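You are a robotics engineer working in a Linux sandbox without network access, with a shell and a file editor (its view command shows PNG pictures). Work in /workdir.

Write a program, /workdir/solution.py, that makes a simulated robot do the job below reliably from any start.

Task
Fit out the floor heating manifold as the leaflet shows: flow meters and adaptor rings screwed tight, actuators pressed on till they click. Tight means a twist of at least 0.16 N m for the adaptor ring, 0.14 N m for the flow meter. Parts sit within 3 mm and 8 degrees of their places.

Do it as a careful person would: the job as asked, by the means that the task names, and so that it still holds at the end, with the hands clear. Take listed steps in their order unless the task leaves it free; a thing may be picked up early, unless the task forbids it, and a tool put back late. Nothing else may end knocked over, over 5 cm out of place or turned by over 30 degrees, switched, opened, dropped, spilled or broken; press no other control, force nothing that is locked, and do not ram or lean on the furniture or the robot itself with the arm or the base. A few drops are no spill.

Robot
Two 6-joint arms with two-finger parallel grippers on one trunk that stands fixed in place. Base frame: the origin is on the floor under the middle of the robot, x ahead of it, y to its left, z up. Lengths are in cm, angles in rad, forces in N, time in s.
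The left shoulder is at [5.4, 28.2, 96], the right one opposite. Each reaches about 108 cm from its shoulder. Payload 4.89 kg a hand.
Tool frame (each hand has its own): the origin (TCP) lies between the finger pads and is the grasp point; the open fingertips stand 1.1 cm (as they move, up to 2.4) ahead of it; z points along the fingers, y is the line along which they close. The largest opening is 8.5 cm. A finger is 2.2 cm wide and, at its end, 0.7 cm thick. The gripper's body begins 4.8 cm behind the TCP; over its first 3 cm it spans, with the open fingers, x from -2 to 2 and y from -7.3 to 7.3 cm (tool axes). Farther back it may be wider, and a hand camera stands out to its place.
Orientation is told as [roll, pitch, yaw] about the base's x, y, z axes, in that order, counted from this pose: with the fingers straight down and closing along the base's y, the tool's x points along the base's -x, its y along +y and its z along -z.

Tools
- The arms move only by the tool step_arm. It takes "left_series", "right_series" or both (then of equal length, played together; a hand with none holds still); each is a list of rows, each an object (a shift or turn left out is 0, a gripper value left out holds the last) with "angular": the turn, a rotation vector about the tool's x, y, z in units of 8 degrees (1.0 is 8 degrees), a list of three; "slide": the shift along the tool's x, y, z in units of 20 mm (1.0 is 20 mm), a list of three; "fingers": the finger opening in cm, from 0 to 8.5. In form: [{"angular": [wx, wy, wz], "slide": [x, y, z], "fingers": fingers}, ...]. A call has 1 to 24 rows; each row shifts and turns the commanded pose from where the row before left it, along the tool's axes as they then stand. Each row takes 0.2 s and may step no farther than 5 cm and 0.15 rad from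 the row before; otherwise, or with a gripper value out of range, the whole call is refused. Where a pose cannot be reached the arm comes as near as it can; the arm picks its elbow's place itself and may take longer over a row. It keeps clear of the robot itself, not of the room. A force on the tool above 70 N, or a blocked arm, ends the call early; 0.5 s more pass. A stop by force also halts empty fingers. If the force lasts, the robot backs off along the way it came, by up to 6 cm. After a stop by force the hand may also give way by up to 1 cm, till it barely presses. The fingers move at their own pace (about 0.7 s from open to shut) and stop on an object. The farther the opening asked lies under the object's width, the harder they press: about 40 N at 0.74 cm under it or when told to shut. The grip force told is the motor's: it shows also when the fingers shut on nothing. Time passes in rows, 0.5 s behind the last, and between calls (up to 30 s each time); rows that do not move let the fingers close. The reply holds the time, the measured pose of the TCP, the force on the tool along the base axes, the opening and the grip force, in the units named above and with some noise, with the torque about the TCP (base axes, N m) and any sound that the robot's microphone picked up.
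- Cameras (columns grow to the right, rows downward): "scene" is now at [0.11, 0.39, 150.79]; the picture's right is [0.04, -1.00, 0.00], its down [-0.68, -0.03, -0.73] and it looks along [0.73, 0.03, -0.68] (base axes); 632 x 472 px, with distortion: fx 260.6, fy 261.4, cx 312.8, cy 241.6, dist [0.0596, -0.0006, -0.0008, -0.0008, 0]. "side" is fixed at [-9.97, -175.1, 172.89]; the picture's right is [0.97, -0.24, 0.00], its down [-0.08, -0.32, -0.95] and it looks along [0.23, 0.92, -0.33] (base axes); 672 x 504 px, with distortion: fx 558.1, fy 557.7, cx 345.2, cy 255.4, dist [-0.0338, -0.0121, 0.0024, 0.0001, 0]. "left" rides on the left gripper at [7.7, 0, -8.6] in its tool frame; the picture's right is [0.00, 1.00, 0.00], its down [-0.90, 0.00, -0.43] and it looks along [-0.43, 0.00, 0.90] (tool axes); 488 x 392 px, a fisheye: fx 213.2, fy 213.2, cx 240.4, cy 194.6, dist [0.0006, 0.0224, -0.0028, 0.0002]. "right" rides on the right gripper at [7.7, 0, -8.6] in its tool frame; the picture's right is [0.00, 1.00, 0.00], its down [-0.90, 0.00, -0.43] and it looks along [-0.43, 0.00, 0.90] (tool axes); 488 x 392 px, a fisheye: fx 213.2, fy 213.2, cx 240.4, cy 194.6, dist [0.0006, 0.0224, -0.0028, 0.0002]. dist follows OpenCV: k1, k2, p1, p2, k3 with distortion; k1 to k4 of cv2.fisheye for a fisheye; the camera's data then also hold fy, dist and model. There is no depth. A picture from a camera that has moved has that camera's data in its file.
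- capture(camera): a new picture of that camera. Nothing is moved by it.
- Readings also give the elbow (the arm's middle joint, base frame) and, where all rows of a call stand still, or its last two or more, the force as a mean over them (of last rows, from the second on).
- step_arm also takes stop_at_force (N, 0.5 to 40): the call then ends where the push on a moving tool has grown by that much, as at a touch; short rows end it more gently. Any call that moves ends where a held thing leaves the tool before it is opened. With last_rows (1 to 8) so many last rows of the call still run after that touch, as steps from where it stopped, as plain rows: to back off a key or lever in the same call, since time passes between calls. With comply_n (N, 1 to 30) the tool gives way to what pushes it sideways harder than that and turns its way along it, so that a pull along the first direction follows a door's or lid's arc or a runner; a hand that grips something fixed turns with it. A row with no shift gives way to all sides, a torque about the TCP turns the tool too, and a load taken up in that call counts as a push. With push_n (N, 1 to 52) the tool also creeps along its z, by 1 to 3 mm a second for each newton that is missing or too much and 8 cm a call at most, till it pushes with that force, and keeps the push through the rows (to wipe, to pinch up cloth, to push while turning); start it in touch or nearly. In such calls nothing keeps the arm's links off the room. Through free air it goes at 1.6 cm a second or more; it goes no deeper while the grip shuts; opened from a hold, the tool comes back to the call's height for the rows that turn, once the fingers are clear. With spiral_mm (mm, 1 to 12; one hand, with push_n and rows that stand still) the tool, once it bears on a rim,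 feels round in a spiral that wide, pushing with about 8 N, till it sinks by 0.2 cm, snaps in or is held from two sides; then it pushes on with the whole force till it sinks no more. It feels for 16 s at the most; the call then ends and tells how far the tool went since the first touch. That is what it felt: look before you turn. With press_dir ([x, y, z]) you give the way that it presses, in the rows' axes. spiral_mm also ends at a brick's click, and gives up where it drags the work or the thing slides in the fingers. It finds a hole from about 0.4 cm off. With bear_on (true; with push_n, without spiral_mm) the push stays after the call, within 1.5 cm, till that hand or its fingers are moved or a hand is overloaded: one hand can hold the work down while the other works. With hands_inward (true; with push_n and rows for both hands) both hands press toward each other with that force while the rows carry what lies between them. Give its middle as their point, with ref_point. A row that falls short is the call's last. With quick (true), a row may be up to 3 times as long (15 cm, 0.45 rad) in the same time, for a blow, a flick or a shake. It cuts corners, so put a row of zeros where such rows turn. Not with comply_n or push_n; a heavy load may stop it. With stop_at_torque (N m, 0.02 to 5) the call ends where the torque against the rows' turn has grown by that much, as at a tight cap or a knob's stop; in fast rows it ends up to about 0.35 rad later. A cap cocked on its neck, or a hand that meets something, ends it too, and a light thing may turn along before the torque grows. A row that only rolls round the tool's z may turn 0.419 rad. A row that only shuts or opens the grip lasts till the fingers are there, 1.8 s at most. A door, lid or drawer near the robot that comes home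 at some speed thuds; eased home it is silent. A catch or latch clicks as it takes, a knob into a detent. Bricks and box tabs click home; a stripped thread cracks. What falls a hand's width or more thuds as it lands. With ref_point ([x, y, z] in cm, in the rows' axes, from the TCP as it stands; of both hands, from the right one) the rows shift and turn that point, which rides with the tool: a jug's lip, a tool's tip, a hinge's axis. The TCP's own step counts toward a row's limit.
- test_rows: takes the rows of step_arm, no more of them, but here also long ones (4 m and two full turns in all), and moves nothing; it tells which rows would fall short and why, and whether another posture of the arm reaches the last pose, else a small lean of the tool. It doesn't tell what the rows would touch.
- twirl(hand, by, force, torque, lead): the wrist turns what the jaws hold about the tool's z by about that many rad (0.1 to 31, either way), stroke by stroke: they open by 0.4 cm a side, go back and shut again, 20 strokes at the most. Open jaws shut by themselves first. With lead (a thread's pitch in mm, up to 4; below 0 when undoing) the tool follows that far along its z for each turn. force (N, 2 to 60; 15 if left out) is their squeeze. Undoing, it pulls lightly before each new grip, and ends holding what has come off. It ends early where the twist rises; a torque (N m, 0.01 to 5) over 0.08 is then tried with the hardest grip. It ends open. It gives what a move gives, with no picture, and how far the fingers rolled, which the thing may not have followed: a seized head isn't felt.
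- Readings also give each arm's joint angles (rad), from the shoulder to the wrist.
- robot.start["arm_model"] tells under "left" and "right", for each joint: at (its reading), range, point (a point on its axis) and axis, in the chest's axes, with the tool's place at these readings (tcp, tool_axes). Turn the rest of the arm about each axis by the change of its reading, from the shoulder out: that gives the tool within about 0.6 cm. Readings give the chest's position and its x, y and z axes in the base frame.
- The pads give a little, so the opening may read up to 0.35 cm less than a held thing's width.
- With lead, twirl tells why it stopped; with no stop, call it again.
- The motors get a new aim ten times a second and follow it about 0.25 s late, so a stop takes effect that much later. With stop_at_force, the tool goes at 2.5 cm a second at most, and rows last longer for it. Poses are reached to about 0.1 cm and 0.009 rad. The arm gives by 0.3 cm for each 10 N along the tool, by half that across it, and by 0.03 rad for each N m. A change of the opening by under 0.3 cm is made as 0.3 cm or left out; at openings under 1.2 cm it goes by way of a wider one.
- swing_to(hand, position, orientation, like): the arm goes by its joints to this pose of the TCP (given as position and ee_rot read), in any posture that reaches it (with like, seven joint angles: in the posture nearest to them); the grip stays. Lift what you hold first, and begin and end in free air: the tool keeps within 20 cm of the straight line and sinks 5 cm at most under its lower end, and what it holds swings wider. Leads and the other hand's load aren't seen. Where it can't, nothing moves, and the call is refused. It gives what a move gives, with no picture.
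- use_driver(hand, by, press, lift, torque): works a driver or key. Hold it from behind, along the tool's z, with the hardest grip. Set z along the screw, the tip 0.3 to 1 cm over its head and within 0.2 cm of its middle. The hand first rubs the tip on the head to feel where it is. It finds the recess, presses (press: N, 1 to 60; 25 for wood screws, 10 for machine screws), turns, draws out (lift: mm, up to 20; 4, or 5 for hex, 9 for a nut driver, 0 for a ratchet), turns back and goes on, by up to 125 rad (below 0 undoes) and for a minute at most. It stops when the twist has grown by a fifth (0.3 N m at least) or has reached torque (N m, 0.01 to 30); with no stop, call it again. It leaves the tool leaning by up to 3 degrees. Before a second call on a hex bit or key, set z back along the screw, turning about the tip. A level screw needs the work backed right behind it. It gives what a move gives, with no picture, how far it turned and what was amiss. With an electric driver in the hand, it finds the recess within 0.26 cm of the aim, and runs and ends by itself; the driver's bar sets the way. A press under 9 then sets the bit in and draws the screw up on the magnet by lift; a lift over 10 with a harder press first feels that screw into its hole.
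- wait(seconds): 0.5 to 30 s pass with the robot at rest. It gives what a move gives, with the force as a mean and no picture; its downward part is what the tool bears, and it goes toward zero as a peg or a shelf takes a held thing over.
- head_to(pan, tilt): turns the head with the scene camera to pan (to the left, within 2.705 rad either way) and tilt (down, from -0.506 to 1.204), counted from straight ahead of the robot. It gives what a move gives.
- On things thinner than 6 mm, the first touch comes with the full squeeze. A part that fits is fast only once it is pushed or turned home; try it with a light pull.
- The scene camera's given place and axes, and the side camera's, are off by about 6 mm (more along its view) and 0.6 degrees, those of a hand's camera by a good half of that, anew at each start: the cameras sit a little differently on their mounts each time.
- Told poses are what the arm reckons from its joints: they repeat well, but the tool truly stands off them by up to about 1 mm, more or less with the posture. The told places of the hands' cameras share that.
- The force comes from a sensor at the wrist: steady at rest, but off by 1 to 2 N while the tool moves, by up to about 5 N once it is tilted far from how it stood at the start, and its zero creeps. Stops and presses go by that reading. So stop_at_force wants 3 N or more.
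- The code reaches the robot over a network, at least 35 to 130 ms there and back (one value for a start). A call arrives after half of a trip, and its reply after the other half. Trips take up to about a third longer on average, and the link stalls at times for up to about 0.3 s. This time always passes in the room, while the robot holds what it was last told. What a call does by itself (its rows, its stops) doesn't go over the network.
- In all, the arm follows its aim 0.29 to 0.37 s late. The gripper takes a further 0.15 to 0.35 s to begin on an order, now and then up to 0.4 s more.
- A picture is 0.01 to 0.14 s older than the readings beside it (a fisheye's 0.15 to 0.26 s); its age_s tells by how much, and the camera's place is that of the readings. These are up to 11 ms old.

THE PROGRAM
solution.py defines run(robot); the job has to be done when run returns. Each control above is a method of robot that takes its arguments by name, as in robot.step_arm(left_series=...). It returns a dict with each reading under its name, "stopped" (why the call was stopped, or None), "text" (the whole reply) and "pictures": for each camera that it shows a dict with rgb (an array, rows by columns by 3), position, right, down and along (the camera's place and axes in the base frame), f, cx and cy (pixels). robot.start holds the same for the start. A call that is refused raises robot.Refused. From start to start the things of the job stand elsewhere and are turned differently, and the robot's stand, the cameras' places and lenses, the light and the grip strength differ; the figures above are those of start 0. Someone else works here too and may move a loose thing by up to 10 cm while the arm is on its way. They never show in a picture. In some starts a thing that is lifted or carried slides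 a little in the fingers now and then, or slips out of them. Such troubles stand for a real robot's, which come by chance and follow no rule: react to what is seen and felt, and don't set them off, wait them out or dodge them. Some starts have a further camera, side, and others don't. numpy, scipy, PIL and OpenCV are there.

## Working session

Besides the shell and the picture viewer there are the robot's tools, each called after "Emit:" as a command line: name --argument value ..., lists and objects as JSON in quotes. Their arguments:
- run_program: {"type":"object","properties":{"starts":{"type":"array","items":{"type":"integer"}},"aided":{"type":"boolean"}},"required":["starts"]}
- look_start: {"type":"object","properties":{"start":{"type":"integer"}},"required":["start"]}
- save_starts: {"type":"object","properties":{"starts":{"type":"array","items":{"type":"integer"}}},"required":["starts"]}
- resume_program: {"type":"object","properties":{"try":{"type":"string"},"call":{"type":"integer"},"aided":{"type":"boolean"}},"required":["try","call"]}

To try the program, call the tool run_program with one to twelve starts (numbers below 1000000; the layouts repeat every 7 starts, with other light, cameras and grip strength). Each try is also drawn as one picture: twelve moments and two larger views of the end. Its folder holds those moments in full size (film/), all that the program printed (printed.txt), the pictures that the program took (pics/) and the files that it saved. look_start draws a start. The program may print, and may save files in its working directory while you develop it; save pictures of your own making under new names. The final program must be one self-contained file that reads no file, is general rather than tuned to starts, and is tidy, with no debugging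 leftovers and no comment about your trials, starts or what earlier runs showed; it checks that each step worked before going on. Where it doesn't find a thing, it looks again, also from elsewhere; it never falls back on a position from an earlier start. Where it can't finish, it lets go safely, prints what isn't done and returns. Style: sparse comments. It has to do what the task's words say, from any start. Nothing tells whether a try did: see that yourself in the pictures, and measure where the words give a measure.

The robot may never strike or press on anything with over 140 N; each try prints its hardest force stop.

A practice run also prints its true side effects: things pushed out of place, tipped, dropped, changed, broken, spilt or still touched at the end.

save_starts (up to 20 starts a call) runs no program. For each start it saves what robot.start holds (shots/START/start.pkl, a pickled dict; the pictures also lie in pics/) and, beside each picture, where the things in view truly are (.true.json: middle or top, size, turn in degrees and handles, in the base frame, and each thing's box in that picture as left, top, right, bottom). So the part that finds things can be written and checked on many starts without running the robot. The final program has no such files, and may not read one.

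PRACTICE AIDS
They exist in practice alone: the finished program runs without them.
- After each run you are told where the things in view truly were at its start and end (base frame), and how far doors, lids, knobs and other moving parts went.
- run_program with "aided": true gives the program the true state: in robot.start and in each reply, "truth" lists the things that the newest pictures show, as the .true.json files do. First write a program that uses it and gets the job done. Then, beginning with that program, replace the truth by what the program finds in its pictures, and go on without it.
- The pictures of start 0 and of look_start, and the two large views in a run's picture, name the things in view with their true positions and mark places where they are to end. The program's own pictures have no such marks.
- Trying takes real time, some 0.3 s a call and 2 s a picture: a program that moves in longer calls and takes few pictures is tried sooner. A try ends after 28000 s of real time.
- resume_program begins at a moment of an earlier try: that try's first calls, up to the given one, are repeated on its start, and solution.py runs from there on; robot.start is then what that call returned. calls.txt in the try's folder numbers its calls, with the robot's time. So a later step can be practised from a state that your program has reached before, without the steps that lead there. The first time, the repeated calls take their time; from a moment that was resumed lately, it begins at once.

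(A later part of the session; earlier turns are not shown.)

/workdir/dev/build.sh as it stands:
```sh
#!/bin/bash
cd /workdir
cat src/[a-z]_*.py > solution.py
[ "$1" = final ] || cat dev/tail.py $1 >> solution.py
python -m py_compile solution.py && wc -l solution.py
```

View /tmp/a.png

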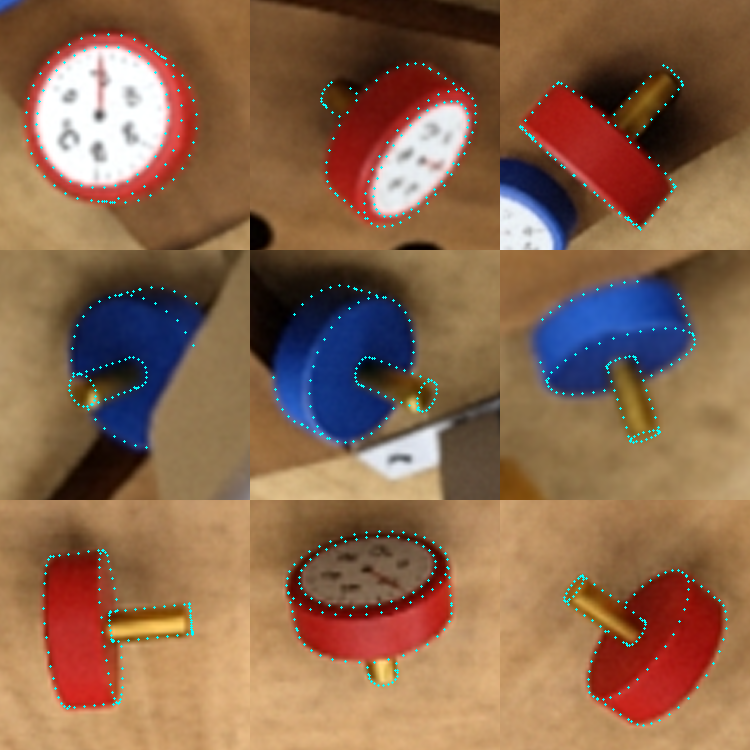

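Emit:
run_program --starts '[33,34,35,36,37,38,39,40]' --aided true

```text
start 33: the program ran to its end; ended at 1435 s after 569 calls; force stops 0; side effects: none; picture: runs/020_start33/film.png
truly, at the start (base frame, cm): valve insert middle [74.2, 13.0, 75.5], turned -112.0 degrees; locking collar middle [77.7, -38.4, 75.1], turned -87.0 degrees; locking collar middle [65.3, -40.1, 75.1], turned -74.0 degrees; valve insert middle [67.5, 3.0, 75.5], turned -60.0 degrees; locking collar middle [78.9, -59.3, 75.1], turned -98.0 degrees; red thermometer middle [88.1, -47.8, 76.2], turned -71.0 degrees; blue thermometer middle [85.8, -41.1, 76.2], turned -71.0 degrees; adaptor ring middle [67.7, 15.4, 74.9], turned -62.0 degrees; zone actuator middle [90.0, 21.7, 76.6], turned -72.0 degrees; flow meter middle [90.3, -37.5, 78.8], turned -71.0 degrees; adaptor ring middle [86.2, 10.5, 74.9], turned -93.0 degrees; zone actuator middle [97.3, 13.9, 76.6], turned -64.0 degrees; flow meter middle [92.1, -42.7, 78.8], turned -71.0 degrees; adaptor ring middle [74.7, 7.5, 74.9], turned -100.0 degrees; zone actuator middle [90.7, 1.2, 76.6], turned -97.0 degrees; flow meter middle [93.9, -47.9, 78.8], turned -71.0 degrees
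truly, at the end (base frame, cm): valve insert middle [79.5, -27.5, 83.5], turned -142.0 degrees; locking collar middle [90.5, -15.6, 86.4], turned -97.0 degrees; valve insert middle [79.5, -15.5, 83.5], turned -155.0 degrees; locking collar middle [90.5, -27.5, 86.4], turned -32.0 degrees; valve insert middle [79.5, -21.5, 83.5], turned -80.0 degrees; locking collar middle [90.4, -21.6, 86.4], turned -49.0 degrees; red thermometer middle [90.5, -9.6, 85.8], turned -21.0 degrees; blue thermometer middle [79.5, -9.6, 83.8], turned -10.0 degrees; adaptor ring middle [79.5, -21.5, 83.4], turned -82.0 degrees; zone actuator middle [79.5, -21.5, 86.2], turned -109.0 degrees; flow meter middle [90.5, -15.5, 87.4], turned 179.0 degrees; adaptor ring middle [79.5, -15.5, 83.4], turned -114.0 degrees; zone actuator middle [79.5, -27.5, 86.2], turned -94.0 degrees; flow meter middle [90.5, -21.5, 87.4], turned -20.0 degrees; adaptor ring middle [79.5, -27.5, 83.4], turned -130.0 degrees; zone actuator middle [79.5, -15.5, 86.2], turned -66.0 degrees

start 34: the program ran to its end; ended at 1457 s after 617 calls; force stops 0; side effects: none; picture: runs/020_start34/film.png
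truly, at the start (base frame, cm): valve insert middle [65.4, 31.7, 75.5], turned -105.0 degrees; locking collar middle [67.7, -10.9, 75.1], turned -98.0 degrees; valve insert middle [67.2, 16.9, 75.5], turned -56.0 degrees; locking collar middle [69.7, -17.8, 75.1], turned -70.0 degrees; valve insert middle [74.4, 17.9, 75.5], turned -64.0 degrees; locking collar middle [80.5, -22.6, 75.1], turned -66.0 degrees; red thermometer middle [90.3, -25.6, 76.2], turned -127.0 degrees; blue thermometer middle [94.4, -20.0, 76.2], turned -127.0 degrees; adaptor ring middle [74.0, 43.7, 74.9], turned -67.0 degrees; zone actuator middle [89.3, 39.9, 76.6], turned -98.0 degrees; flow meter middle [100.0, -21.7, 78.8], turned -127.0 degrees; adaptor ring middle [76.1, 32.2, 74.9], turned -85.0 degrees; zone actuator middle [88.6, 33.2, 76.6], turned -112.0 degrees; flow meter middle [96.8, -26.1, 78.8], turned -127.0 degrees; adaptor ring middle [69.7, 24.0, 74.9], turned -76.0 degrees; zone actuator middle [97.3, 26.8, 76.6], turned -69.0 degrees
truly, at the end (base frame, cm): valve insert middle [79.5, 4.4, 83.5], turned -126.0 degrees; locking collar middle [90.5, -1.6, 86.4], turned -68.0 degrees; valve insert middle [79.5, -7.5, 83.5], turned -66.0 degrees; locking collar middle [90.5, -7.5, 86.4], turned -50.0 degrees; valve insert middle [79.5, -1.5, 83.5], turned -74.0 degrees; locking collar middle [90.5, 4.4, 86.4], turned -16.0 degrees; red thermometer middle [90.5, 10.4, 85.8], turned -137.0 degrees; blue thermometer middle [79.5, 10.4, 83.8], turned -47.0 degrees; adaptor ring middle [79.5, -7.5, 83.4], turned -107.0 degrees; zone actuator middle [79.5, -1.5, 86.2], turned -152.0 degrees; flow meter middle [90.5, 4.5, 87.4], turned -77.0 degrees; adaptor ring middle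 [79.5, -1.5, 83.4], turned -117.0 degrees; zone actuator middle [79.5, -7.5, 86.2], turned -141.0 degrees; flow meter middle [90.5, -1.5, 87.4], turned -87.0 degrees; adaptor ring middle [79.5, 4.5, 83.4], turned -87.0 degrees; zone actuator middle [79.5, 4.5, 86.2], turned -109.0 degrees
Trouble: the actuator slipped out of the fingers.

start 35: the program ran to its end; ended at 1574 s after 688 calls; force stops 0; side effects: none; picture: runs/020_start35/film.png
truly, at the start (base frame, cm): valve insert middle [72.6, 37.0, 75.5], turned -69.0 degrees; locking collar middle [80.4, -22.7, 75.1], turned -83.0 degrees; valve insert middle [64.1, 27.3, 75.5], turned -83.0 degrees; locking collar middle [73.1, -26.3, 75.1], turned -100.0 degrees; valve insert middle [73.1, 10.7, 75.5], turned -54.0 degrees; locking collar middle [68.3, -33.7, 75.1], turned -51.0 degrees; red thermometer middle [92.7, -26.7, 76.2], turned -101.0 degrees; blue thermometer middle [94.0, -19.9, 76.2], turned -101.0 degrees; adaptor ring middle [73.2, 43.7, 74.9], turned -122.0 degrees; zone actuator middle [94.7, 29.6, 76.6], turned -71.0 degrees; flow meter middle [99.8, -18.9, 78.8], turned -101.0 degrees; adaptor ring middle [72.0, 26.7, 74.9], turned -103.0 degrees; zone actuator middle [90.1, 36.6, 76.6], turned -111.0 degrees; flow meter middle [98.8, -24.3, 78.8], turned -101.0 degrees; adaptor ring middle [81.3, 19.7, 74.9], turned -63.0 degrees; zone actuator middle [86.3, 29.2, 76.6], turned -91.0 degrees
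truly, at the end (base frame, cm): locking collar middle [90.5, 4.5, 86.4], turned -32.0 degrees; locking collar middle [90.5, -7.5, 86.4], turned -70.0 degrees; locking collar middle [90.5, -1.5, 86.4], turned -1.0 degrees; red thermometer middle [90.5, 10.5, 85.8], turned -110.0 degrees; blue thermometer middle [79.5, 10.5, 83.8], turned -10.0 degrees; adaptor ring middle [79.5, -1.5, 83.4], turned -162.0 degrees; zone actuator middle [79.5, 4.5, 86.2], turned -111.0 degrees; flow meter middle [90.5, 4.5, 87.4], turned -56.0 degrees; adaptor ring middle [79.5, -7.5, 83.4], turned -133.0 degrees; zone actuator middle [79.5, -1.5, 86.2], turned -162.0 degrees; flow meter middle [90.5, -1.5, 87.4], turned -80.0 degrees; adaptor ring middle [79.5, 4.5, 83.4], turned -153.0 degrees; zone actuator middle [79.5, -7.5, 86.2], turned -121.0 degrees; flow meter middle [90.5, -7.5, 87.4], turned -111.0 degrees
Trouble: the fingers missed the locking collar.

start 36: the program ran to its end; ended at 1443 s after 596 calls; force stops 0; side effects: none; picture: runs/020_start36/film.png
truly, at the start (base frame, cm): valve insert middle [73.5, 49.5, 75.5], turned -106.0 degrees; locking collar middle [71.3, -4.0, 75.1], turned -69.0 degrees; valve insert middle [66.3, 36.3, 75.5], turned -73.0 degrees; locking collar middle [68.6, -12.9, 75.1], turned -84.0 degrees; valve insert middle [67.8, 23.2, 75.5], turned -68.0 degrees; locking collar middle [72.4, -28.3, 75.1], turned -98.0 degrees; red thermometer middle [79.5, -22.1, 76.2], turned -103.0 degrees; blue thermometer middle [81.1, -15.2, 76.2], turned -103.0 degrees; adaptor ring middle [85.0, 51.1, 74.9], turned -103.0 degrees; zone actuator middle [96.5, 37.2, 76.6], turned -58.0 degrees; flow meter middle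 [86.9, -14.5, 78.8], turned -103.0 degrees; adaptor ring middle [79.4, 44.4, 74.9], turned -107.0 degrees; zone actuator middle [92.4, 46.6, 76.6], turned -86.0 degrees; flow meter middle [85.7, -19.8, 78.8], turned -103.0 degrees; adaptor ring middle [73.4, 34.3, 74.9], turned -108.0 degrees; zone actuator middle [83.6, 24.9, 76.6], turned -67.0 degrees
truly, at the end (base frame, cm): locking collar middle [90.5, 8.5, 86.4], turned -78.0 degrees; locking collar middle [90.5, 2.4, 86.4], turned -105.0 degrees; locking collar middle [90.5, 14.4, 86.4], turned -68.0 degrees; red thermometer middle [90.5, 20.4, 85.8], turned -89.0 degrees; blue thermometer middle [79.5, 20.4, 83.8], turned -112.0 degrees; adaptor ring middle [79.5, 8.5, 83.4], turned -131.0 degrees; zone actuator middle [79.5, 2.5, 86.2], turned -78.0 degrees; flow meter middle [90.5, 8.5, 87.4], turned -82.0 degrees; adaptor ring middle [79.5, 2.5, 83.4], turned -137.0 degrees; zone actuator middle [79.5, 14.5, 86.2], turned -37.0 degrees; flow meter middle [90.5, 14.5, 87.4], turned -72.0 degrees; adaptor ring middle [79.5, 14.5, 83.4], turned -118.0 degrees; zone actuator middle [79.5, 8.5, 86.2], turned -108.0 degrees; flow meter middle [90.5, 2.5, 87.4], turned -93.0 degrees
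Trouble: the actuator slipped out of the fingers.

start 37: the program ran to its end; ended at 1391 s after 584 calls; force stops 0; side effects: none; picture: runs/020_start37/film.png
truly, at the start (base frame, cm): valve insert middle [73.7, 33.1, 75.5], turned -104.0 degrees; locking collar middle [71.3, -13.6, 75.1], turned -115.0 degrees; valve insert middle [72.7, 25.2, 75.5], turned -127.0 degrees; locking collar middle [77.0, -21.7, 75.1], turned -71.0 degrees; valve insert middle [73.5, 13.0, 75.5], turned -76.0 degrees; locking collar middle [69.1, -24.8, 75.1], turned -61.0 degrees; red thermometer middle [88.8, -35.0, 76.2], turned -70.0 degrees; blue thermometer middle [86.4, -28.5, 76.2], turned -70.0 degrees; adaptor ring middle [70.8, 40.4, 74.9], turned -115.0 degrees; zone actuator middle [86.7, 41.4, 76.6], turned -56.0 degrees; flow meter middle [90.9, -24.7, 78.8], turned -70.0 degrees; adaptor ring middle [79.6, 36.4, 74.9], turned -98.0 degrees; zone actuator middle [100.1, 26.9, 76.6], turned -71.0 degrees; flow meter middle [92.8, -29.9, 78.8], turned -70.0 degrees; adaptor ring middle [67.2, 16.4, 74.9], turned -63.0 degrees; zone actuator middle [86.5, 29.9, 76.6], turned -78.0 degrees
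truly, at the end (base frame, cm): locking collar middle [90.6, -7.5, 86.4], turned -94.0 degrees; locking collar middle [90.5, 4.5, 86.4], turned -20.0 degrees; locking collar middle [90.5, -1.6, 86.4], turned -11.0 degrees; red thermometer middle [90.5, 10.5, 85.8], turned -80.0 degrees; blue thermometer middle [79.5, 10.4, 83.8], turned -10.0 degrees; adaptor ring middle [79.5, -7.5, 83.4], turned -155.0 degrees; zone actuator middle [79.5, -7.5, 86.2], turned -96.0 degrees; flow meter middle [90.5, -7.5, 87.4], turned -50.0 degrees; adaptor ring middle [79.5, 4.5, 83.4], turned -118.0 degrees; zone actuator middle [79.5, 4.5, 86.2], turned -111.0 degrees; flow meter middle [90.5, -1.5, 87.4], turned -20.0 degrees; adaptor ring middle [79.5, -1.5, 83.4], turned -82.0 degrees; zone actuator middle [79.5, -1.5, 86.2], turned -118.0 degrees; flow meter middle [90.5, 4.5, 87.4], turned -20.0 degrees

start 38: the program ran to its end; ended at 1378 s after 578 calls; force stops 0; side effects: none; picture: runs/020_start38/film.png
truly, at the start (base frame, cm): valve insert middle [67.7, 36.3, 75.5], turned -84.0 degrees; locking collar middle [84.7, -17.8, 75.1], turned -74.0 degrees; valve insert middle [72.3, 31.0, 75.5], turned -107.0 degrees; locking collar middle [76.4, -18.4, 75.1], turned -87.0 degrees; valve insert middle [68.0, 11.5, 75.5], turned -105.0 degrees; locking collar middle [73.9, -23.4, 75.1], turned -88.0 degrees; red thermometer middle [87.4, -36.0, 76.2], turned -94.0 degrees; blue thermometer middle [87.8, -29.0, 76.2], turned -94.0 degrees; adaptor ring middle [82.3, 42.9, 74.9], turned -63.0 degrees; zone actuator middle [99.6, 29.5, 76.6], turned -102.0 degrees; flow meter middle [93.4, -27.4, 78.8], turned -94.0 degrees; adaptor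 ring middle [78.0, 34.8, 74.9], turned -73.0 degrees; zone actuator middle [86.5, 34.1, 76.6], turned -91.0 degrees; flow meter middle [93.1, -32.8, 78.8], turned -94.0 degrees; adaptor ring middle [72.2, 17.7, 74.9], turned -66.0 degrees; zone actuator middle [88.9, 24.1, 76.6], turned -52.0 degrees
truly, at the end (base frame, cm): locking collar middle [90.5, 4.4, 86.4], turned -94.0 degrees; locking collar middle [90.5, -1.6, 86.4], turned -57.0 degrees; locking collar middle [90.5, -7.6, 86.4], turned -59.0 degrees; red thermometer middle [90.5, 10.4, 85.8], turned -94.0 degrees; blue thermometer middle [79.5, 10.5, 83.8], turned -33.0 degrees; adaptor ring middle [79.5, -1.5, 83.4], turned -103.0 degrees; zone actuator middle [79.5, 4.5, 86.2], turned -142.0 degrees; flow meter middle [90.5, -7.5, 87.4], turned -53.0 degrees; adaptor ring middle [79.5, 4.5, 83.4], turned -93.0 degrees; zone actuator middle [79.5, -7.5, 86.2], turned -120.0 degrees; flow meter middle [90.5, 4.5, 87.4], turned -44.0 degrees; adaptor ring middle [79.5, -7.5, 83.4], turned -87.0 degrees; zone actuator middle [79.5, -1.5, 86.2], turned -62.0 degrees; flow meter middle [90.5, -1.5, 87.4], turned -72.0 degrees

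start 39: the program ran to its end; ended at 1451 s after 572 calls; force stops 0; side effects: none; picture: runs/020_start39/film.png
truly, at the start (base frame, cm): valve insert middle [73.7, 26.2, 75.5], turned -115.0 degrees; locking collar middle [64.7, -31.8, 75.1], turned -82.0 degrees; valve insert middle [74.8, 19.1, 75.5], turned -84.0 degrees; locking collar middle [77.5, -27.6, 75.1], turned -64.0 degrees; locking collar middle [79.9, -35.6, 75.1], turned -102.0 degrees; red thermometer middle [91.3, -41.3, 76.2], turned -95.0 degrees; blue thermometer middle [91.9, -34.3, 76.2], turned -95.0 degrees; adaptor ring middle [87.4, 20.7, 74.9], turned -79.0 degrees; zone actuator middle [88.2, 30.2, 76.6], turned -79.0 degrees; flow meter middle [97.5, -32.8, 78.8], turned -95.0 degrees; adaptor ring middle [74.0, 9.6, 74.9], turned -111.0 degrees; zone actuator middle [98.4, 18.9, 76.6], turned -118.0 degrees; flow meter middle [97.1, -38.3, 78.8], turned -95.0 degrees; adaptor ring middle [82.0, 9.7, 74.9], turned -115.0 degrees; zone actuator middle [88.6, 10.3, 76.6], turned -93.0 degrees; flow meter middle [96.6, -43.8, 78.8], turned -95.0 degrees
truly, at the end (base frame, cm): locking collar middle [90.5, -17.5, 86.4], turned -52.0 degrees; locking collar middle [90.5, -5.6, 86.4], turned -76.0 degrees; locking collar middle [90.5, -11.5, 86.4], turned -51.0 degrees; red thermometer middle [90.5, 0.4, 85.8], turned -35.0 degrees; blue thermometer middle [79.5, 0.4, 83.8], turned -35.0 degrees; adaptor ring middle [79.5, -11.5, 83.4], turned -99.0 degrees; zone actuator middle [79.5, -17.5, 86.2], turned -109.0 degrees; flow meter middle [90.5, -5.5, 87.4], turned -55.0 degrees; adaptor ring middle [79.5, -17.5, 83.4], turned -101.0 degrees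; zone actuator middle [79.5, -11.5, 86.2], turned -150.0 degrees; flow meter middle [90.5, -11.5, 87.4], turned -85.0 degrees; adaptor ring middle [79.5, -5.5, 83.4], turned -124.0 degrees; zone actuator middle [79.5, -5.5, 86.2], turned -73.0 degrees; flow meter middle [90.5, -17.5, 87.4], turned -115.0 degrees

start 40: the program ran to its end; ended at 1480 s after 584 calls; force stops 0; side effects: none; picture: runs/020_start40/film.png
truly, at the start (base frame, cm): valve insert middle [74.2, 13.0, 75.5], turned -112.0 degrees; locking collar middle [77.7, -38.4, 75.1], turned -87.0 degrees; locking collar middle [65.3, -40.1, 75.1], turned -74.0 degrees; valve insert middle [67.5, 3.0, 75.5], turned -60.0 degrees; locking collar middle [78.9, -59.3, 75.1], turned -98.0 degrees; red thermometer middle [88.1, -47.8, 76.2], turned -71.0 degrees; blue thermometer middle [85.8, -41.1, 76.2], turned -71.0 degrees; adaptor ring middle [67.7, 15.4, 74.9], turned -62.0 degrees; zone actuator middle [90.0, 21.7, 76.6], turned -72.0 degrees; flow meter middle [90.3, -37.5, 78.8], turned -71.0 degrees; adaptor ring middle [86.2, 10.5, 74.9], turned -93.0 degrees; zone actuator middle [97.3, 13.9, 76.6], turned -64.0 degrees; flow meter middle [92.1, -42.7, 78.8], turned -71.0 degrees; adaptor ring middle [74.7, 7.5, 74.9], turned -100.0 degrees; zone actuator middle [90.7, 1.2, 76.6], turned -97.0 degrees; flow meter middle [93.9, -47.9, 78.8], turned -71.0 degrees
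truly, at the end (base frame, cm): locking collar middle [90.6, -15.6, 86.4], turned -107.0 degrees; valve insert middle [79.4, -15.5, 83.5], turned -156.0 degrees; locking collar middle [90.5, -27.5, 86.4], turned -33.0 degrees; locking collar middle [90.5, -21.6, 86.4], turned -48.0 degrees; red thermometer middle [90.5, -9.5, 85.8], turned -21.0 degrees; blue thermometer middle [79.5, -9.5, 83.8], turned -11.0 degrees; adaptor ring middle [79.5, -21.5, 83.4], turned -82.0 degrees; zone actuator middle [79.5, -21.5, 86.2], turned -110.0 degrees; flow meter middle [90.5, -15.5, 87.4], turned 179.0 degrees; adaptor ring middle [79.5, -15.5, 83.4], turned -113.0 degrees; zone actuator middle [79.5, -27.5, 86.2], turned -94.0 degrees; flow meter middle [90.5, -21.5, 87.4], turned -21.0 degrees; adaptor ring middle [79.5, -27.5, 83.4], turned -130.0 degrees; zone actuator middle [79.5, -15.5, 86.2], turned -66.0 degrees; flow meter middle [90.5, -27.5, 87.4], turned -51.0 degrees
```

```bash
cd /workdir; python dev/stats.py 020; for s in 34 35 36; do echo == $s; grep -n -B8 -A16 TROUBLE runs/020_start$s/notes.txt | cut -c1-200; done
```

```text
020_start33 man 0.65 cal [0.83, 0.76] found 0.9 exam 1 loc [0.9  0.93] hold 0.52 0.2 sock 0.71 0.06 ver 0.74 0.2 spiral 1 tw [0.36 0.38 0.4  0.4  0.48 0.49] --- cpu 101.79
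020_start34 man 0.67 cal [0.8, 0.81] found 0.83 exam 1 loc [0.75 0.82] hold 0.56 0.15 sock 0.71 0.08 ver 0.72 0.35 spiral 3 tw [0.36 0.35 0.45 0.65 0.48 0.45] --- cpu 86.93
020_start35 man 0.65 cal [0.79, 0.79] found 0.91 exam 1 loc [0.98 1.06] hold 0.57 0.15 sock 0.72 0.05 ver 1.08 0.15 spiral 1 tw [0.36 0.4  0.39 0.44 0.5  0.52] -- cpu 77.76
020_start36 man 0.64 cal [0.76, 0.8] found 0.87 exam 2 loc [0.97 1.04] hold 0.53 0.3 sock 0.67 0.07 ver 1.0 0.15 spiral 1 tw [0.38 0.52 0.57 0.7  0.6  0.59] --- cpu 93.2
020_start37 man 0.65 cal [0.8, 0.82] found 0.94 exam 0 loc [0.84 1.03] hold 0.57 0.15 sock 0.73 0.07 ver 1.01 0.15 spiral 1 tw [0.46 0.35 0.36 0.51 0.93 0.41] --- cpu 55.97
020_start38 man 0.69 cal [0.78, 0.76] found 0.92 exam 0 loc [0.97 1.08] hold 0.54 0.15 sock 0.71 0.08 ver 0.64 0.2 spiral 0 tw [0.52 0.44 0.58 0.97 0.45 0.37] --- cpu 62.89
020_start39 man 0.66 cal [0.79, 0.8] found 0.76 exam 0 loc [0.84 0.87] hold 0.51 0.2 sock 0.71 0.09 ver 0.72 0.3 spiral 1 tw [0.4  0.45 0.48 0.62 0.63 0.39] -- cpu 79.69
020_start40 man 0.67 cal [0.82, 0.78] found 0.73 exam 1 loc [0.8  0.83] hold 0.52 0.15 sock 0.69 0.04 ver 0.9 0.3 spiral 1 tw [0.46 0.38 0.42 0.37 0.45 0.88] --- cpu 104.87
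== 34
215-1260.0 #531 p72 touch [-0.02 -0.02  0.12] [-0.3  0.3  0.2]
216-1263.1 #532 p72     [reply] None heard: snap
217-1263.1 #532 p72 press [ 0.03 -0.03 -0.04] [-6.8 -2.2 34.3] True TRUE [-0.    0.05  0.07] tilt 1 yaw -141.0
218-1265.1 #534 p73 verify -0.1 1.38 TRUE [-0.    0.05  0.07] tilt 0 yaw -141.0
219-1265.1 #534 p73 plan actuator left 0.14 tilt 0.0 1.0
220-1272.1 #537 p74 locate actuator 1.26 [ 0.1 -0.1  0. ]
221-1277.8 #539 p74 at grip [-0.1  -0.03  0.01] [-0.1  0.3  0.5]
222-1283.2 #542 p74     [reply] stopped in row 6 (left hand): the held thing left the tool; the commanded pose is now the measured one heard: thud
223:1283.2 #542 p74 TROUBLE the actuator slipped out of the fingers
224-1307.0 #562 p84 missing actuator
225-1307.0 #562 p84 candidates [0.63 0.63 0.65 1.23 1.31]
226-1348.0 #568 p87 examined [89.8  34.5  76.54] [1.24] [0.] actuator [89.82 34.54 73.95] [0. 0. 1.]
227-1348.0 #568 p87 found actuator [89.82 34.54 73.95] 1.24
228-1348.0 #568 p87 plan actuator left 0.05 tilt 0.0 1.0
229-1355.6 #570 p88 locate actuator 1.24 [0. 0. 0.]
230-1361.3 #572 p88 at grip [ 0.04 -0.06 -0.01] [0.1 0.1 1.2]
231-1368.0 #576 p89 hold -0.05 0.61
232-1368.0 #576 p89 socket [ 0.02 -0.01] 0.74
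233-1371.5 #577 p89     [reply] stopped in row 13 (left hand): the force on the tool changed by as much as was asked; the commanded pose now l 
234-1371.5 #577 p89 put [ 0.01  0.02 -0.  ] [0.  1.3 1.9] TRUE [-0.02  0.04  0.09] tilt 0 yaw -152.0
235-1376.6 #581 p90 socket [-0.01  0.02] 0.77
236-1380.0 #582 p90     [reply] stopped in row 12 (left hand): the force on the tool changed by as much as was asked; the commanded pose now l 
237-1380.0 #582 p90 touch [0.   0.   0.07] [0.4 0.3 1.9]
238-1383.0 #583 p90     [reply] None heard: snap
239-1383.0 #583 p90 press [-0.06  0.   -0.09] [-4.   2.5 34.9] True TRUE [-0.01  0.05  0.07] tilt 0 yaw -152.0
== 35
123- 711.0 #327 p34 at grip [ 0.   -0.03 -0.01] [-0.2  0.4  0.2]
124- 717.7 #331 p35 hold 0.05 0.76
125- 717.7 #331 p35 socket [0.04 0.01] 0.76
126- 724.9 #333 p35 put [0.01 0.03 0.06] [-1.5 -1.1  9.7] TRUE [-0.07  0.01  0.02] tilt 0 yaw -70.0
127- 729.2 #336 p36 verify 0.1 1.09 TRUE [-0.02  0.05  0.03] tilt 0 yaw -70.0
128- 729.2 #336 p36 plan locking collar right 0.32 tilt 0.24 1.0
129- 733.8 #338 p37 locate locking collar 1.09 [0. 0. 0.]
130- 740.4 #340 p37 at grip [-0.02 -0.03 -0.02] [-0.5  0.2  0. ]
131: 741.9 #341 p37 TROUBLE the fingers missed the locking collar
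132- 766.9 #362 p47 missing locking collar
133- 766.9 #362 p47 candidates [0.31 0.4  0.97 1.11 1.14]
134- 794.7 #368 p50 examined [ 73.5  -29.3   75.07] [1.15] [0.] locking collar [ 73.49 -29.26  73.97] [0. 0. 1.]
135- 794.7 #368 p50 found locking collar [ 73.49 -29.26  73.97] 1.15
136- 794.7 #368 p50 plan locking collar right 0.31 tilt 0.24 1.0
137- 802.7 #370 p51 locate locking collar 1.11 [0.1 0.  0. ]
138- 809.3 #372 p51 at grip [-0.03  0.03  0.01] [ 0.4 -0.4  0.2]
139- 815.9 #376 p52 hold 0.0 0.75
140- 815.9 #376 p52 socket [0.02 0.01] 0.79
141- 823.1 #378 p52     [reply] stopped in row 4 (right hand): the force on the tool changed by as much as was asked; the commanded pose now l 
142- 823.1 #378 p52 put [-0.01 -0.02  0.05] [0.9 0.  2.3] TRUE [-0.03  0.05 -0.02] tilt 0 yaw -1.0
143- 826.6 #381 p53 verify 0.05 1.12 TRUE [-0.02  0.05  0.03] tilt 0 yaw -1.0
144- 826.6 #381 p53 plan locking collar right 0.55 tilt 0.42 1.0
145- 832.8 #384 p54 locate locking collar 1.13 [0.  0.1 0. ]
146- 839.2 #386 p54 at grip [0.01 0.03 0.06] [0.7 0.6 0. ]
147- 846.6 #390 p55 hold -0.05 0.78
== 36
189-1143.5 #465 p65     [reply] stopped in row 18 (left hand): the torque grew by the amount asked; the commanded pose is now the measured one 
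190-1143.5 #465 p65 stroke 18.54 [ 0.   -0.02 -0.03  0.01  0.04  0.03] [ 3.7  0.3 -0.1] [ 1.  -0.2  1. ] -0.17 3.87 TRUE [0.06 0.05 0.22] tilt 0 yaw -102.0
191-1159.8 #476 p65 twists [0.   0.19 0.22 0.23 0.25 0.28 0.29 0.3  0.29 0.31 0.3  0.59]
192-1163.6 #479 p66 verify 0.1 1.08 TRUE [0.06 0.05 0.22] tilt 0 yaw -118.0
193-1163.6 #479 p66 plan actuator left 0.01 tilt 0.0 1.0
194-1167.3 #481 p67 locate actuator 1.06 [-0.1  0.   0. ]
195-1173.0 #483 p67 at grip [ 0.01  0.   -0.02] [-0.4 -1.2 -0.3]
196-1178.3 #486 p67     [reply] stopped in row 5 (left hand): the held thing left the tool; the commanded pose is now the measured one 
197:1178.3 #486 p67 TROUBLE the actuator slipped out of the fingers
198-1201.8 #506 p77 missing actuator
199-1201.8 #506 p77 candidates [0.67 0.68 0.68 0.72 0.73]
200-1243.3 #512 p80 examined [89.9  59.65 75.93] [1.04] [1.58] actuator [89.35 61.87 76.09] [ 0.19 -0.98 -0.01]
201-1243.3 #512 p80 found actuator [89.35 61.87 76.09] 1.04
202-1243.3 #512 p80 plan actuator left 0.07 tilt 0.06 1.0
203-1252.7 #515 p81 locate actuator 1.05 [ 0.  -0.1  0. ]
204-1258.3 #517 p81 at grip [-0.01  0.01 -0.  ] [-0.7 -1.1 -0.2]
205-1265.6 #521 p82 hold -0.05 0.59
206-1265.6 #521 p82 socket [-0.01  0.04] 0.78
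207-1269.1 #522 p82     [reply] stopped in row 14 (left hand): the force on the tool changed by as much as was asked; the commanded pose now l 
208-1269.1 #522 p82 put [ 0.02 -0.02  0.03] [-1.2 -0.8 -0.1] TRUE [0.03 0.03 0.18] tilt 0 yaw -78.0
209-1273.8 #526 p83 socket [-0.04  0.02] 0.78
210-1276.9 #527 p83     [reply] stopped in row 12 (left hand): the force on the tool changed by as much as was asked; the commanded pose now l 
211-1276.9 #527 p83 touch [0.03 0.04 0.14] [-0.6 -0.8  0.2]
212-1280.0 #528 p83     [reply] None heard: snap
213-1280.0 #528 p83 press [-0.03  0.05 -0.02] [-5.9  1.4 34.8] True TRUE [0.04 0.05 0.19] tilt 0 yaw -78.0
```

View /workdir/runs/020_start35/film.png

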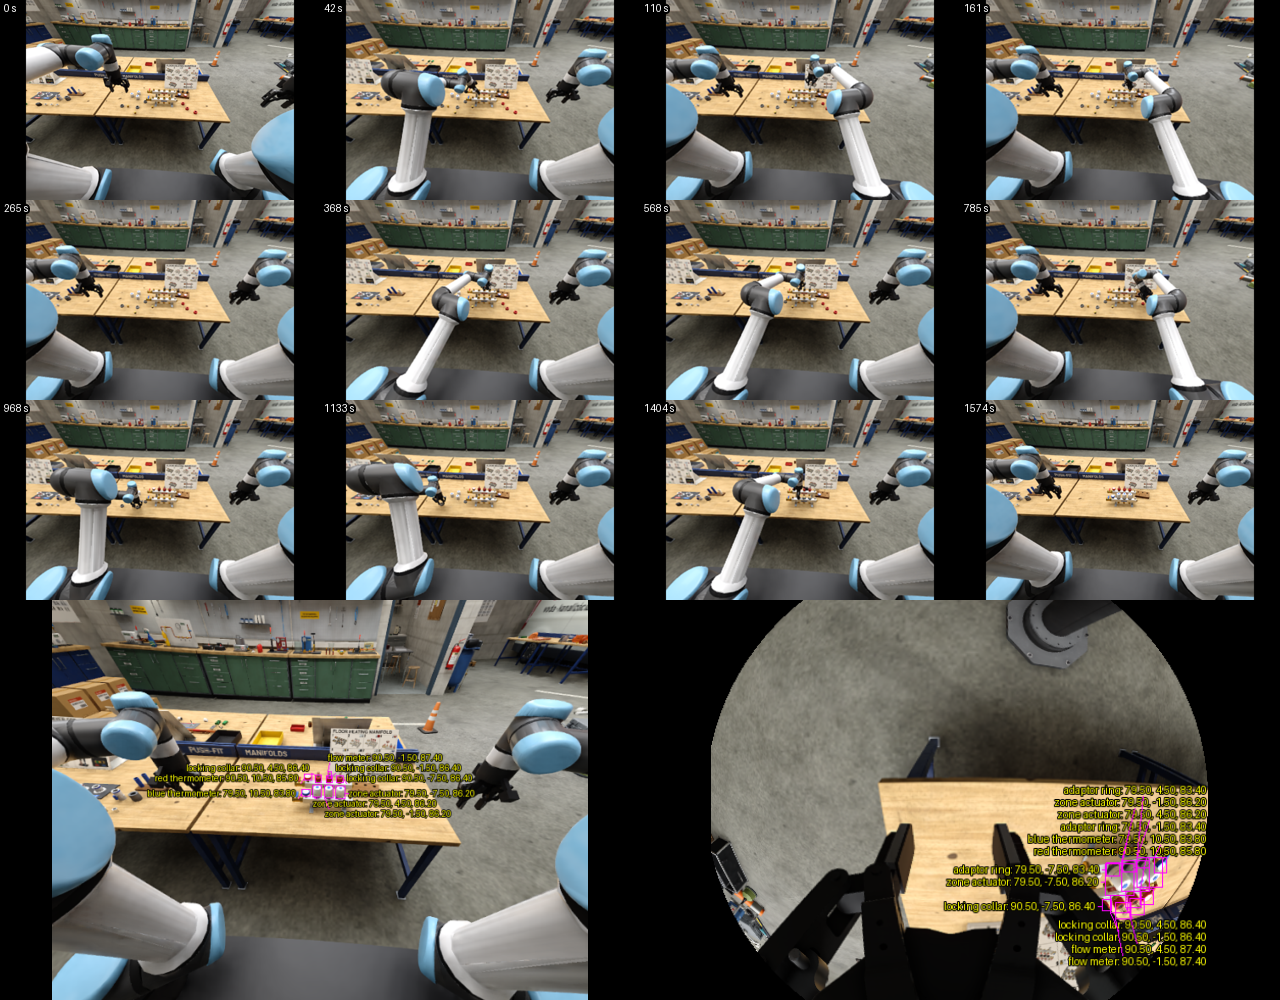

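```bash
cd /workdir; cp -r src /tmp/src_v2; dev/build.sh dev/exp3.py
```

```text
1629 solution.py
```

Emit:
run_program --starts '[41,43,45,46]' --aided true

```text
start 41: the program ran to its end; ended at 4678 s after 1766 calls; force stops 0; side effects: uf ring2 on the floor; picture: runs/021_start41/film.png
truly, at the start (base frame, cm): valve insert middle [65.4, 31.7, 75.5], turned -105.0 degrees; locking collar middle [67.7, -10.9, 75.1], turned -98.0 degrees; valve insert middle [67.2, 16.9, 75.5], turned -56.0 degrees; locking collar middle [69.7, -17.8, 75.1], turned -70.0 degrees; valve insert middle [74.4, 17.9, 75.5], turned -64.0 degrees; locking collar middle [80.5, -22.6, 75.1], turned -66.0 degrees; red thermometer middle [90.3, -25.6, 76.2], turned -127.0 degrees; blue thermometer middle [94.4, -20.0, 76.2], turned -127.0 degrees; adaptor ring middle [74.0, 43.7, 74.9], turned -67.0 degrees; zone actuator middle [89.3, 39.9, 76.6], turned -98.0 degrees; flow meter middle [100.0, -21.7, 78.8], turned -127.0 degrees; adaptor ring middle [76.1, 32.2, 74.9], turned -85.0 degrees; zone actuator middle [88.6, 33.2, 76.6], turned -112.0 degrees; flow meter middle [96.8, -26.1, 78.8], turned -127.0 degrees; adaptor ring middle [69.7, 24.0, 74.9], turned -76.0 degrees; zone actuator middle [97.3, 26.8, 76.6], turned -69.0 degrees
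truly, at the end (base frame, cm): locking collar middle [90.5, -1.5, 86.4], turned -82.0 degrees; valve insert middle [79.5, -7.5, 83.5], turned -52.0 degrees; locking collar middle [90.6, -7.5, 86.4], turned -44.0 degrees; valve insert middle [79.4, -1.5, 83.5], turned -119.0 degrees; locking collar middle [90.6, 4.5, 86.4], turned -160.0 degrees; red thermometer middle [90.6, 10.4, 85.8], turned -22.0 degrees; blue thermometer middle [95.4, -18.6, 77.9], turned -120.0 degrees; adaptor ring middle [79.5, -1.5, 83.4], turned -94.0 degrees; zone actuator middle [79.5, -1.5, 86.2], turned -138.0 degrees; flow meter middle [90.5, 4.5, 87.4], turned -125.0 degrees; adaptor ring middle [79.5, 4.5, 83.4], turned -106.0 degrees; zone actuator middle [79.5, 4.5, 86.2], turned -155.0 degrees; flow meter middle [90.5, -1.5, 87.4], turned -162.0 degrees; adaptor ring middle [63.0, 19.0, 1.9], turned -128.0 degrees; zone actuator middle [97.3, 26.8, 76.6], turned -69.0 degrees; flow meter middle [90.5, -7.5, 87.4], turned -117.0 degrees
ooooooooooFoo-ooF

start 43: the program ran to its end; ended at 4120 s after 1624 calls; force stops 0; side effects: uf collar2 on the floor; picture: runs/021_start43/film.png
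truly, at the start (base frame, cm): valve insert middle [73.4, 49.6, 75.5], turned -106.0 degrees; locking collar middle [71.3, -4.0, 75.1], turned -69.0 degrees; valve insert middle [66.3, 36.4, 75.5], turned -73.0 degrees; locking collar middle [68.6, -12.9, 75.1], turned -84.0 degrees; valve insert middle [67.8, 23.2, 75.5], turned -68.0 degrees; locking collar middle [72.4, -28.3, 75.1], turned -98.0 degrees; red thermometer middle [79.5, -22.0, 76.2], turned -103.0 degrees; blue thermometer middle [81.1, -15.2, 76.2], turned -103.0 degrees; adaptor ring middle [85.0, 51.1, 74.9], turned -103.0 degrees; zone actuator middle [96.5, 37.2, 76.6], turned -58.0 degrees; flow meter middle [86.9, -14.4, 78.8], turned -103.0 degrees; adaptor ring middle [79.4, 44.4, 74.9], turned -107.0 degrees; zone actuator middle [92.4, 46.6, 76.6], turned -86.0 degrees; flow meter middle [85.7, -19.8, 78.8], turned -103.0 degrees; adaptor ring middle [73.4, 34.3, 74.9], turned -108.0 degrees; zone actuator middle [83.6, 24.9, 76.6], turned -67.0 degrees
truly, at the end (base frame, cm): locking collar middle [90.5, 8.5, 86.4], turned 31.0 degrees; locking collar middle [90.5, 2.5, 86.4], turned -157.0 degrees; valve insert middle [61.6, -52.4, 73.6], turned 175.0 degrees; locking collar middle [-559.9, -188.5, 1.7], turned -5.0 degrees; red thermometer middle [90.5, 20.5, 85.8], turned -83.0 degrees; blue thermometer middle [79.5, 20.5, 83.8], turned 58.0 degrees; adaptor ring middle [79.5, 8.5, 83.4], turned -127.0 degrees; zone actuator middle [79.5, 8.5, 86.2], turned 55.0 degrees; flow meter middle [90.5, 8.5, 87.4], turned -60.0 degrees; adaptor ring middle [79.5, 2.5, 83.4], turned -155.0 degrees; zone actuator middle [79.5, 2.5, 86.2], turned -95.0 degrees; flow meter middle [90.5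, 14.5, 87.4], turned -33.0 degrees; adaptor ring middle [72.8, 33.6, 74.9], turned -108.0 degrees; zone actuator middle [83.6, 24.9, 76.6], turned -67.0 degrees; flow meter middle [90.5, 2.5, 87.4], turned 62.0 degrees
oooooFoooFoo-oo-o

start 45: the program ran to its end; ended at 5762 s after 2133 calls; force stops 0; side effects: none; picture: runs/021_start45/film.png
truly, at the start (base frame, cm): valve insert middle [67.7, 36.3, 75.5], turned -84.0 degrees; locking collar middle [84.7, -17.8, 75.1], turned -74.0 degrees; valve insert middle [72.3, 31.0, 75.5], turned -107.0 degrees; locking collar middle [76.4, -18.4, 75.1], turned -87.0 degrees; valve insert middle [68.0, 11.5, 75.5], turned -105.0 degrees; locking collar middle [73.9, -23.4, 75.1], turned -88.0 degrees; red thermometer middle [87.4, -36.0, 76.2], turned -94.0 degrees; blue thermometer middle [87.8, -29.0, 76.2], turned -94.0 degrees; adaptor ring middle [82.3, 42.9, 74.9], turned -63.0 degrees; zone actuator middle [99.6, 29.5, 76.6], turned -102.0 degrees; flow meter middle [93.4, -27.4, 78.8], turned -94.0 degrees; adaptor ring middle [78.0, 34.8, 74.9], turned -73.0 degrees; zone actuator middle [86.5, 34.1, 76.6], turned -91.0 degrees; flow meter middle [93.1, -32.8, 78.8], turned -94.0 degrees; adaptor ring middle [72.2, 17.7, 74.9], turned -66.0 degrees; zone actuator middle [88.9, 24.1, 76.6], turned -52.0 degrees
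truly, at the end (base frame, cm): valve insert middle [79.5, 4.5, 83.5], turned -75.0 degrees; locking collar middle [90.6, 4.4, 86.4], turned 144.0 degrees; valve insert middle [79.5, -7.5, 83.5], turned 59.0 degrees; locking collar middle [90.5, -1.6, 86.4], turned -106.0 degrees; valve insert middle [79.5, -1.5, 83.5], turned 176.0 degrees; locking collar middle [90.5, -7.6, 86.4], turned -104.0 degrees; red thermometer middle [90.5, 10.5, 85.8], turned 35.0 degrees; blue thermometer middle [79.5, 10.5, 83.8], turned -37.0 degrees; adaptor ring middle [79.5, 4.5, 83.4], turned -21.0 degrees; zone actuator middle [79.5, -1.5, 86.2], turned -128.0 degrees; flow meter middle [90.5, -7.5, 87.4], turned 18.0 degrees; adaptor ring middle [79.5, -1.5, 83.4], turned -58.0 degrees; zone actuator middle [79.5, -7.5, 86.2], turned -121.0 degrees; flow meter middle [90.5, 4.5, 87.4], turned -40.0 degrees; adaptor ring middle [79.5, -7.5, 83.4], turned 60.0 degrees; zone actuator middle [89.4, 15.3, 76.6], turned -73.0 degrees
oooooooooooooooFo

start 46: the program ran to its end; ended at 4765 s after 1776 calls; force stops 0; side effects: none; picture: runs/021_start46/film.png
truly, at the start (base frame, cm): valve insert middle [73.7, 26.2, 75.5], turned -115.0 degrees; locking collar middle [64.7, -31.8, 75.1], turned -82.0 degrees; valve insert middle [74.8, 19.1, 75.5], turned -84.0 degrees; locking collar middle [77.5, -27.6, 75.1], turned -64.0 degrees; locking collar middle [79.9, -35.6, 75.1], turned -102.0 degrees; red thermometer middle [91.3, -41.3, 76.2], turned -95.0 degrees; blue thermometer middle [91.9, -34.3, 76.2], turned -95.0 degrees; adaptor ring middle [87.4, 20.7, 74.9], turned -79.0 degrees; zone actuator middle [88.2, 30.2, 76.6], turned -79.0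 degrees; flow meter middle [97.5, -32.8, 78.8], turned -95.0 degrees; adaptor ring middle [74.0, 9.6, 74.9], turned -111.0 degrees; zone actuator middle [98.4, 18.9, 76.6], turned -118.0 degrees; flow meter middle [97.1, -38.3, 78.8], turned -95.0 degrees; adaptor ring middle [82.0, 9.7, 74.9], turned -115.0 degrees; zone actuator middle [88.6, 10.3, 76.6], turned -93.0 degrees; flow meter middle [96.6, -43.8, 78.8], turned -95.0 degrees
truly, at the end (base frame, cm): valve insert middle [79.5, -11.5, 83.5], turned -117.0 degrees; locking collar middle [90.5, -17.6, 86.4], turned -56.0 degrees; locking collar middle [90.5, -5.6, 86.4], turned -79.0 degrees; valve insert middle [84.1, 2.0, 75.0], turned -165.0 degrees; locking collar middle [90.4, -11.6, 86.4], turned 10.0 degrees; red thermometer middle [90.5, 0.4, 85.8], turned -62.0 degrees; blue thermometer middle [79.5, 0.5, 83.8], turned -51.0 degrees; adaptor ring middle [79.5, -11.5, 83.4], turned -90.0 degrees; zone actuator middle [79.5, -17.5, 86.2], turned -97.0 degrees; flow meter middle [90.5, -5.5, 87.4], turned -143.0 degrees; adaptor ring middle [79.5, -17.5, 83.4], turned 30.0 degrees; zone actuator middle [111.1, 20.6, 76.6], turned -46.0 degrees; flow meter middle [90.5, -11.5, 87.4], turned -87.0 degrees; adaptor ring middle [82.4, 9.7, 74.9], turned -114.0 degrees; zone actuator middle [88.6, 10.3, 76.6], turned -93.0 degrees; flow meter middle [90.5, -17.5, 87.4], turned -129.0 degrees
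oooooooooFoo-oF-o
```

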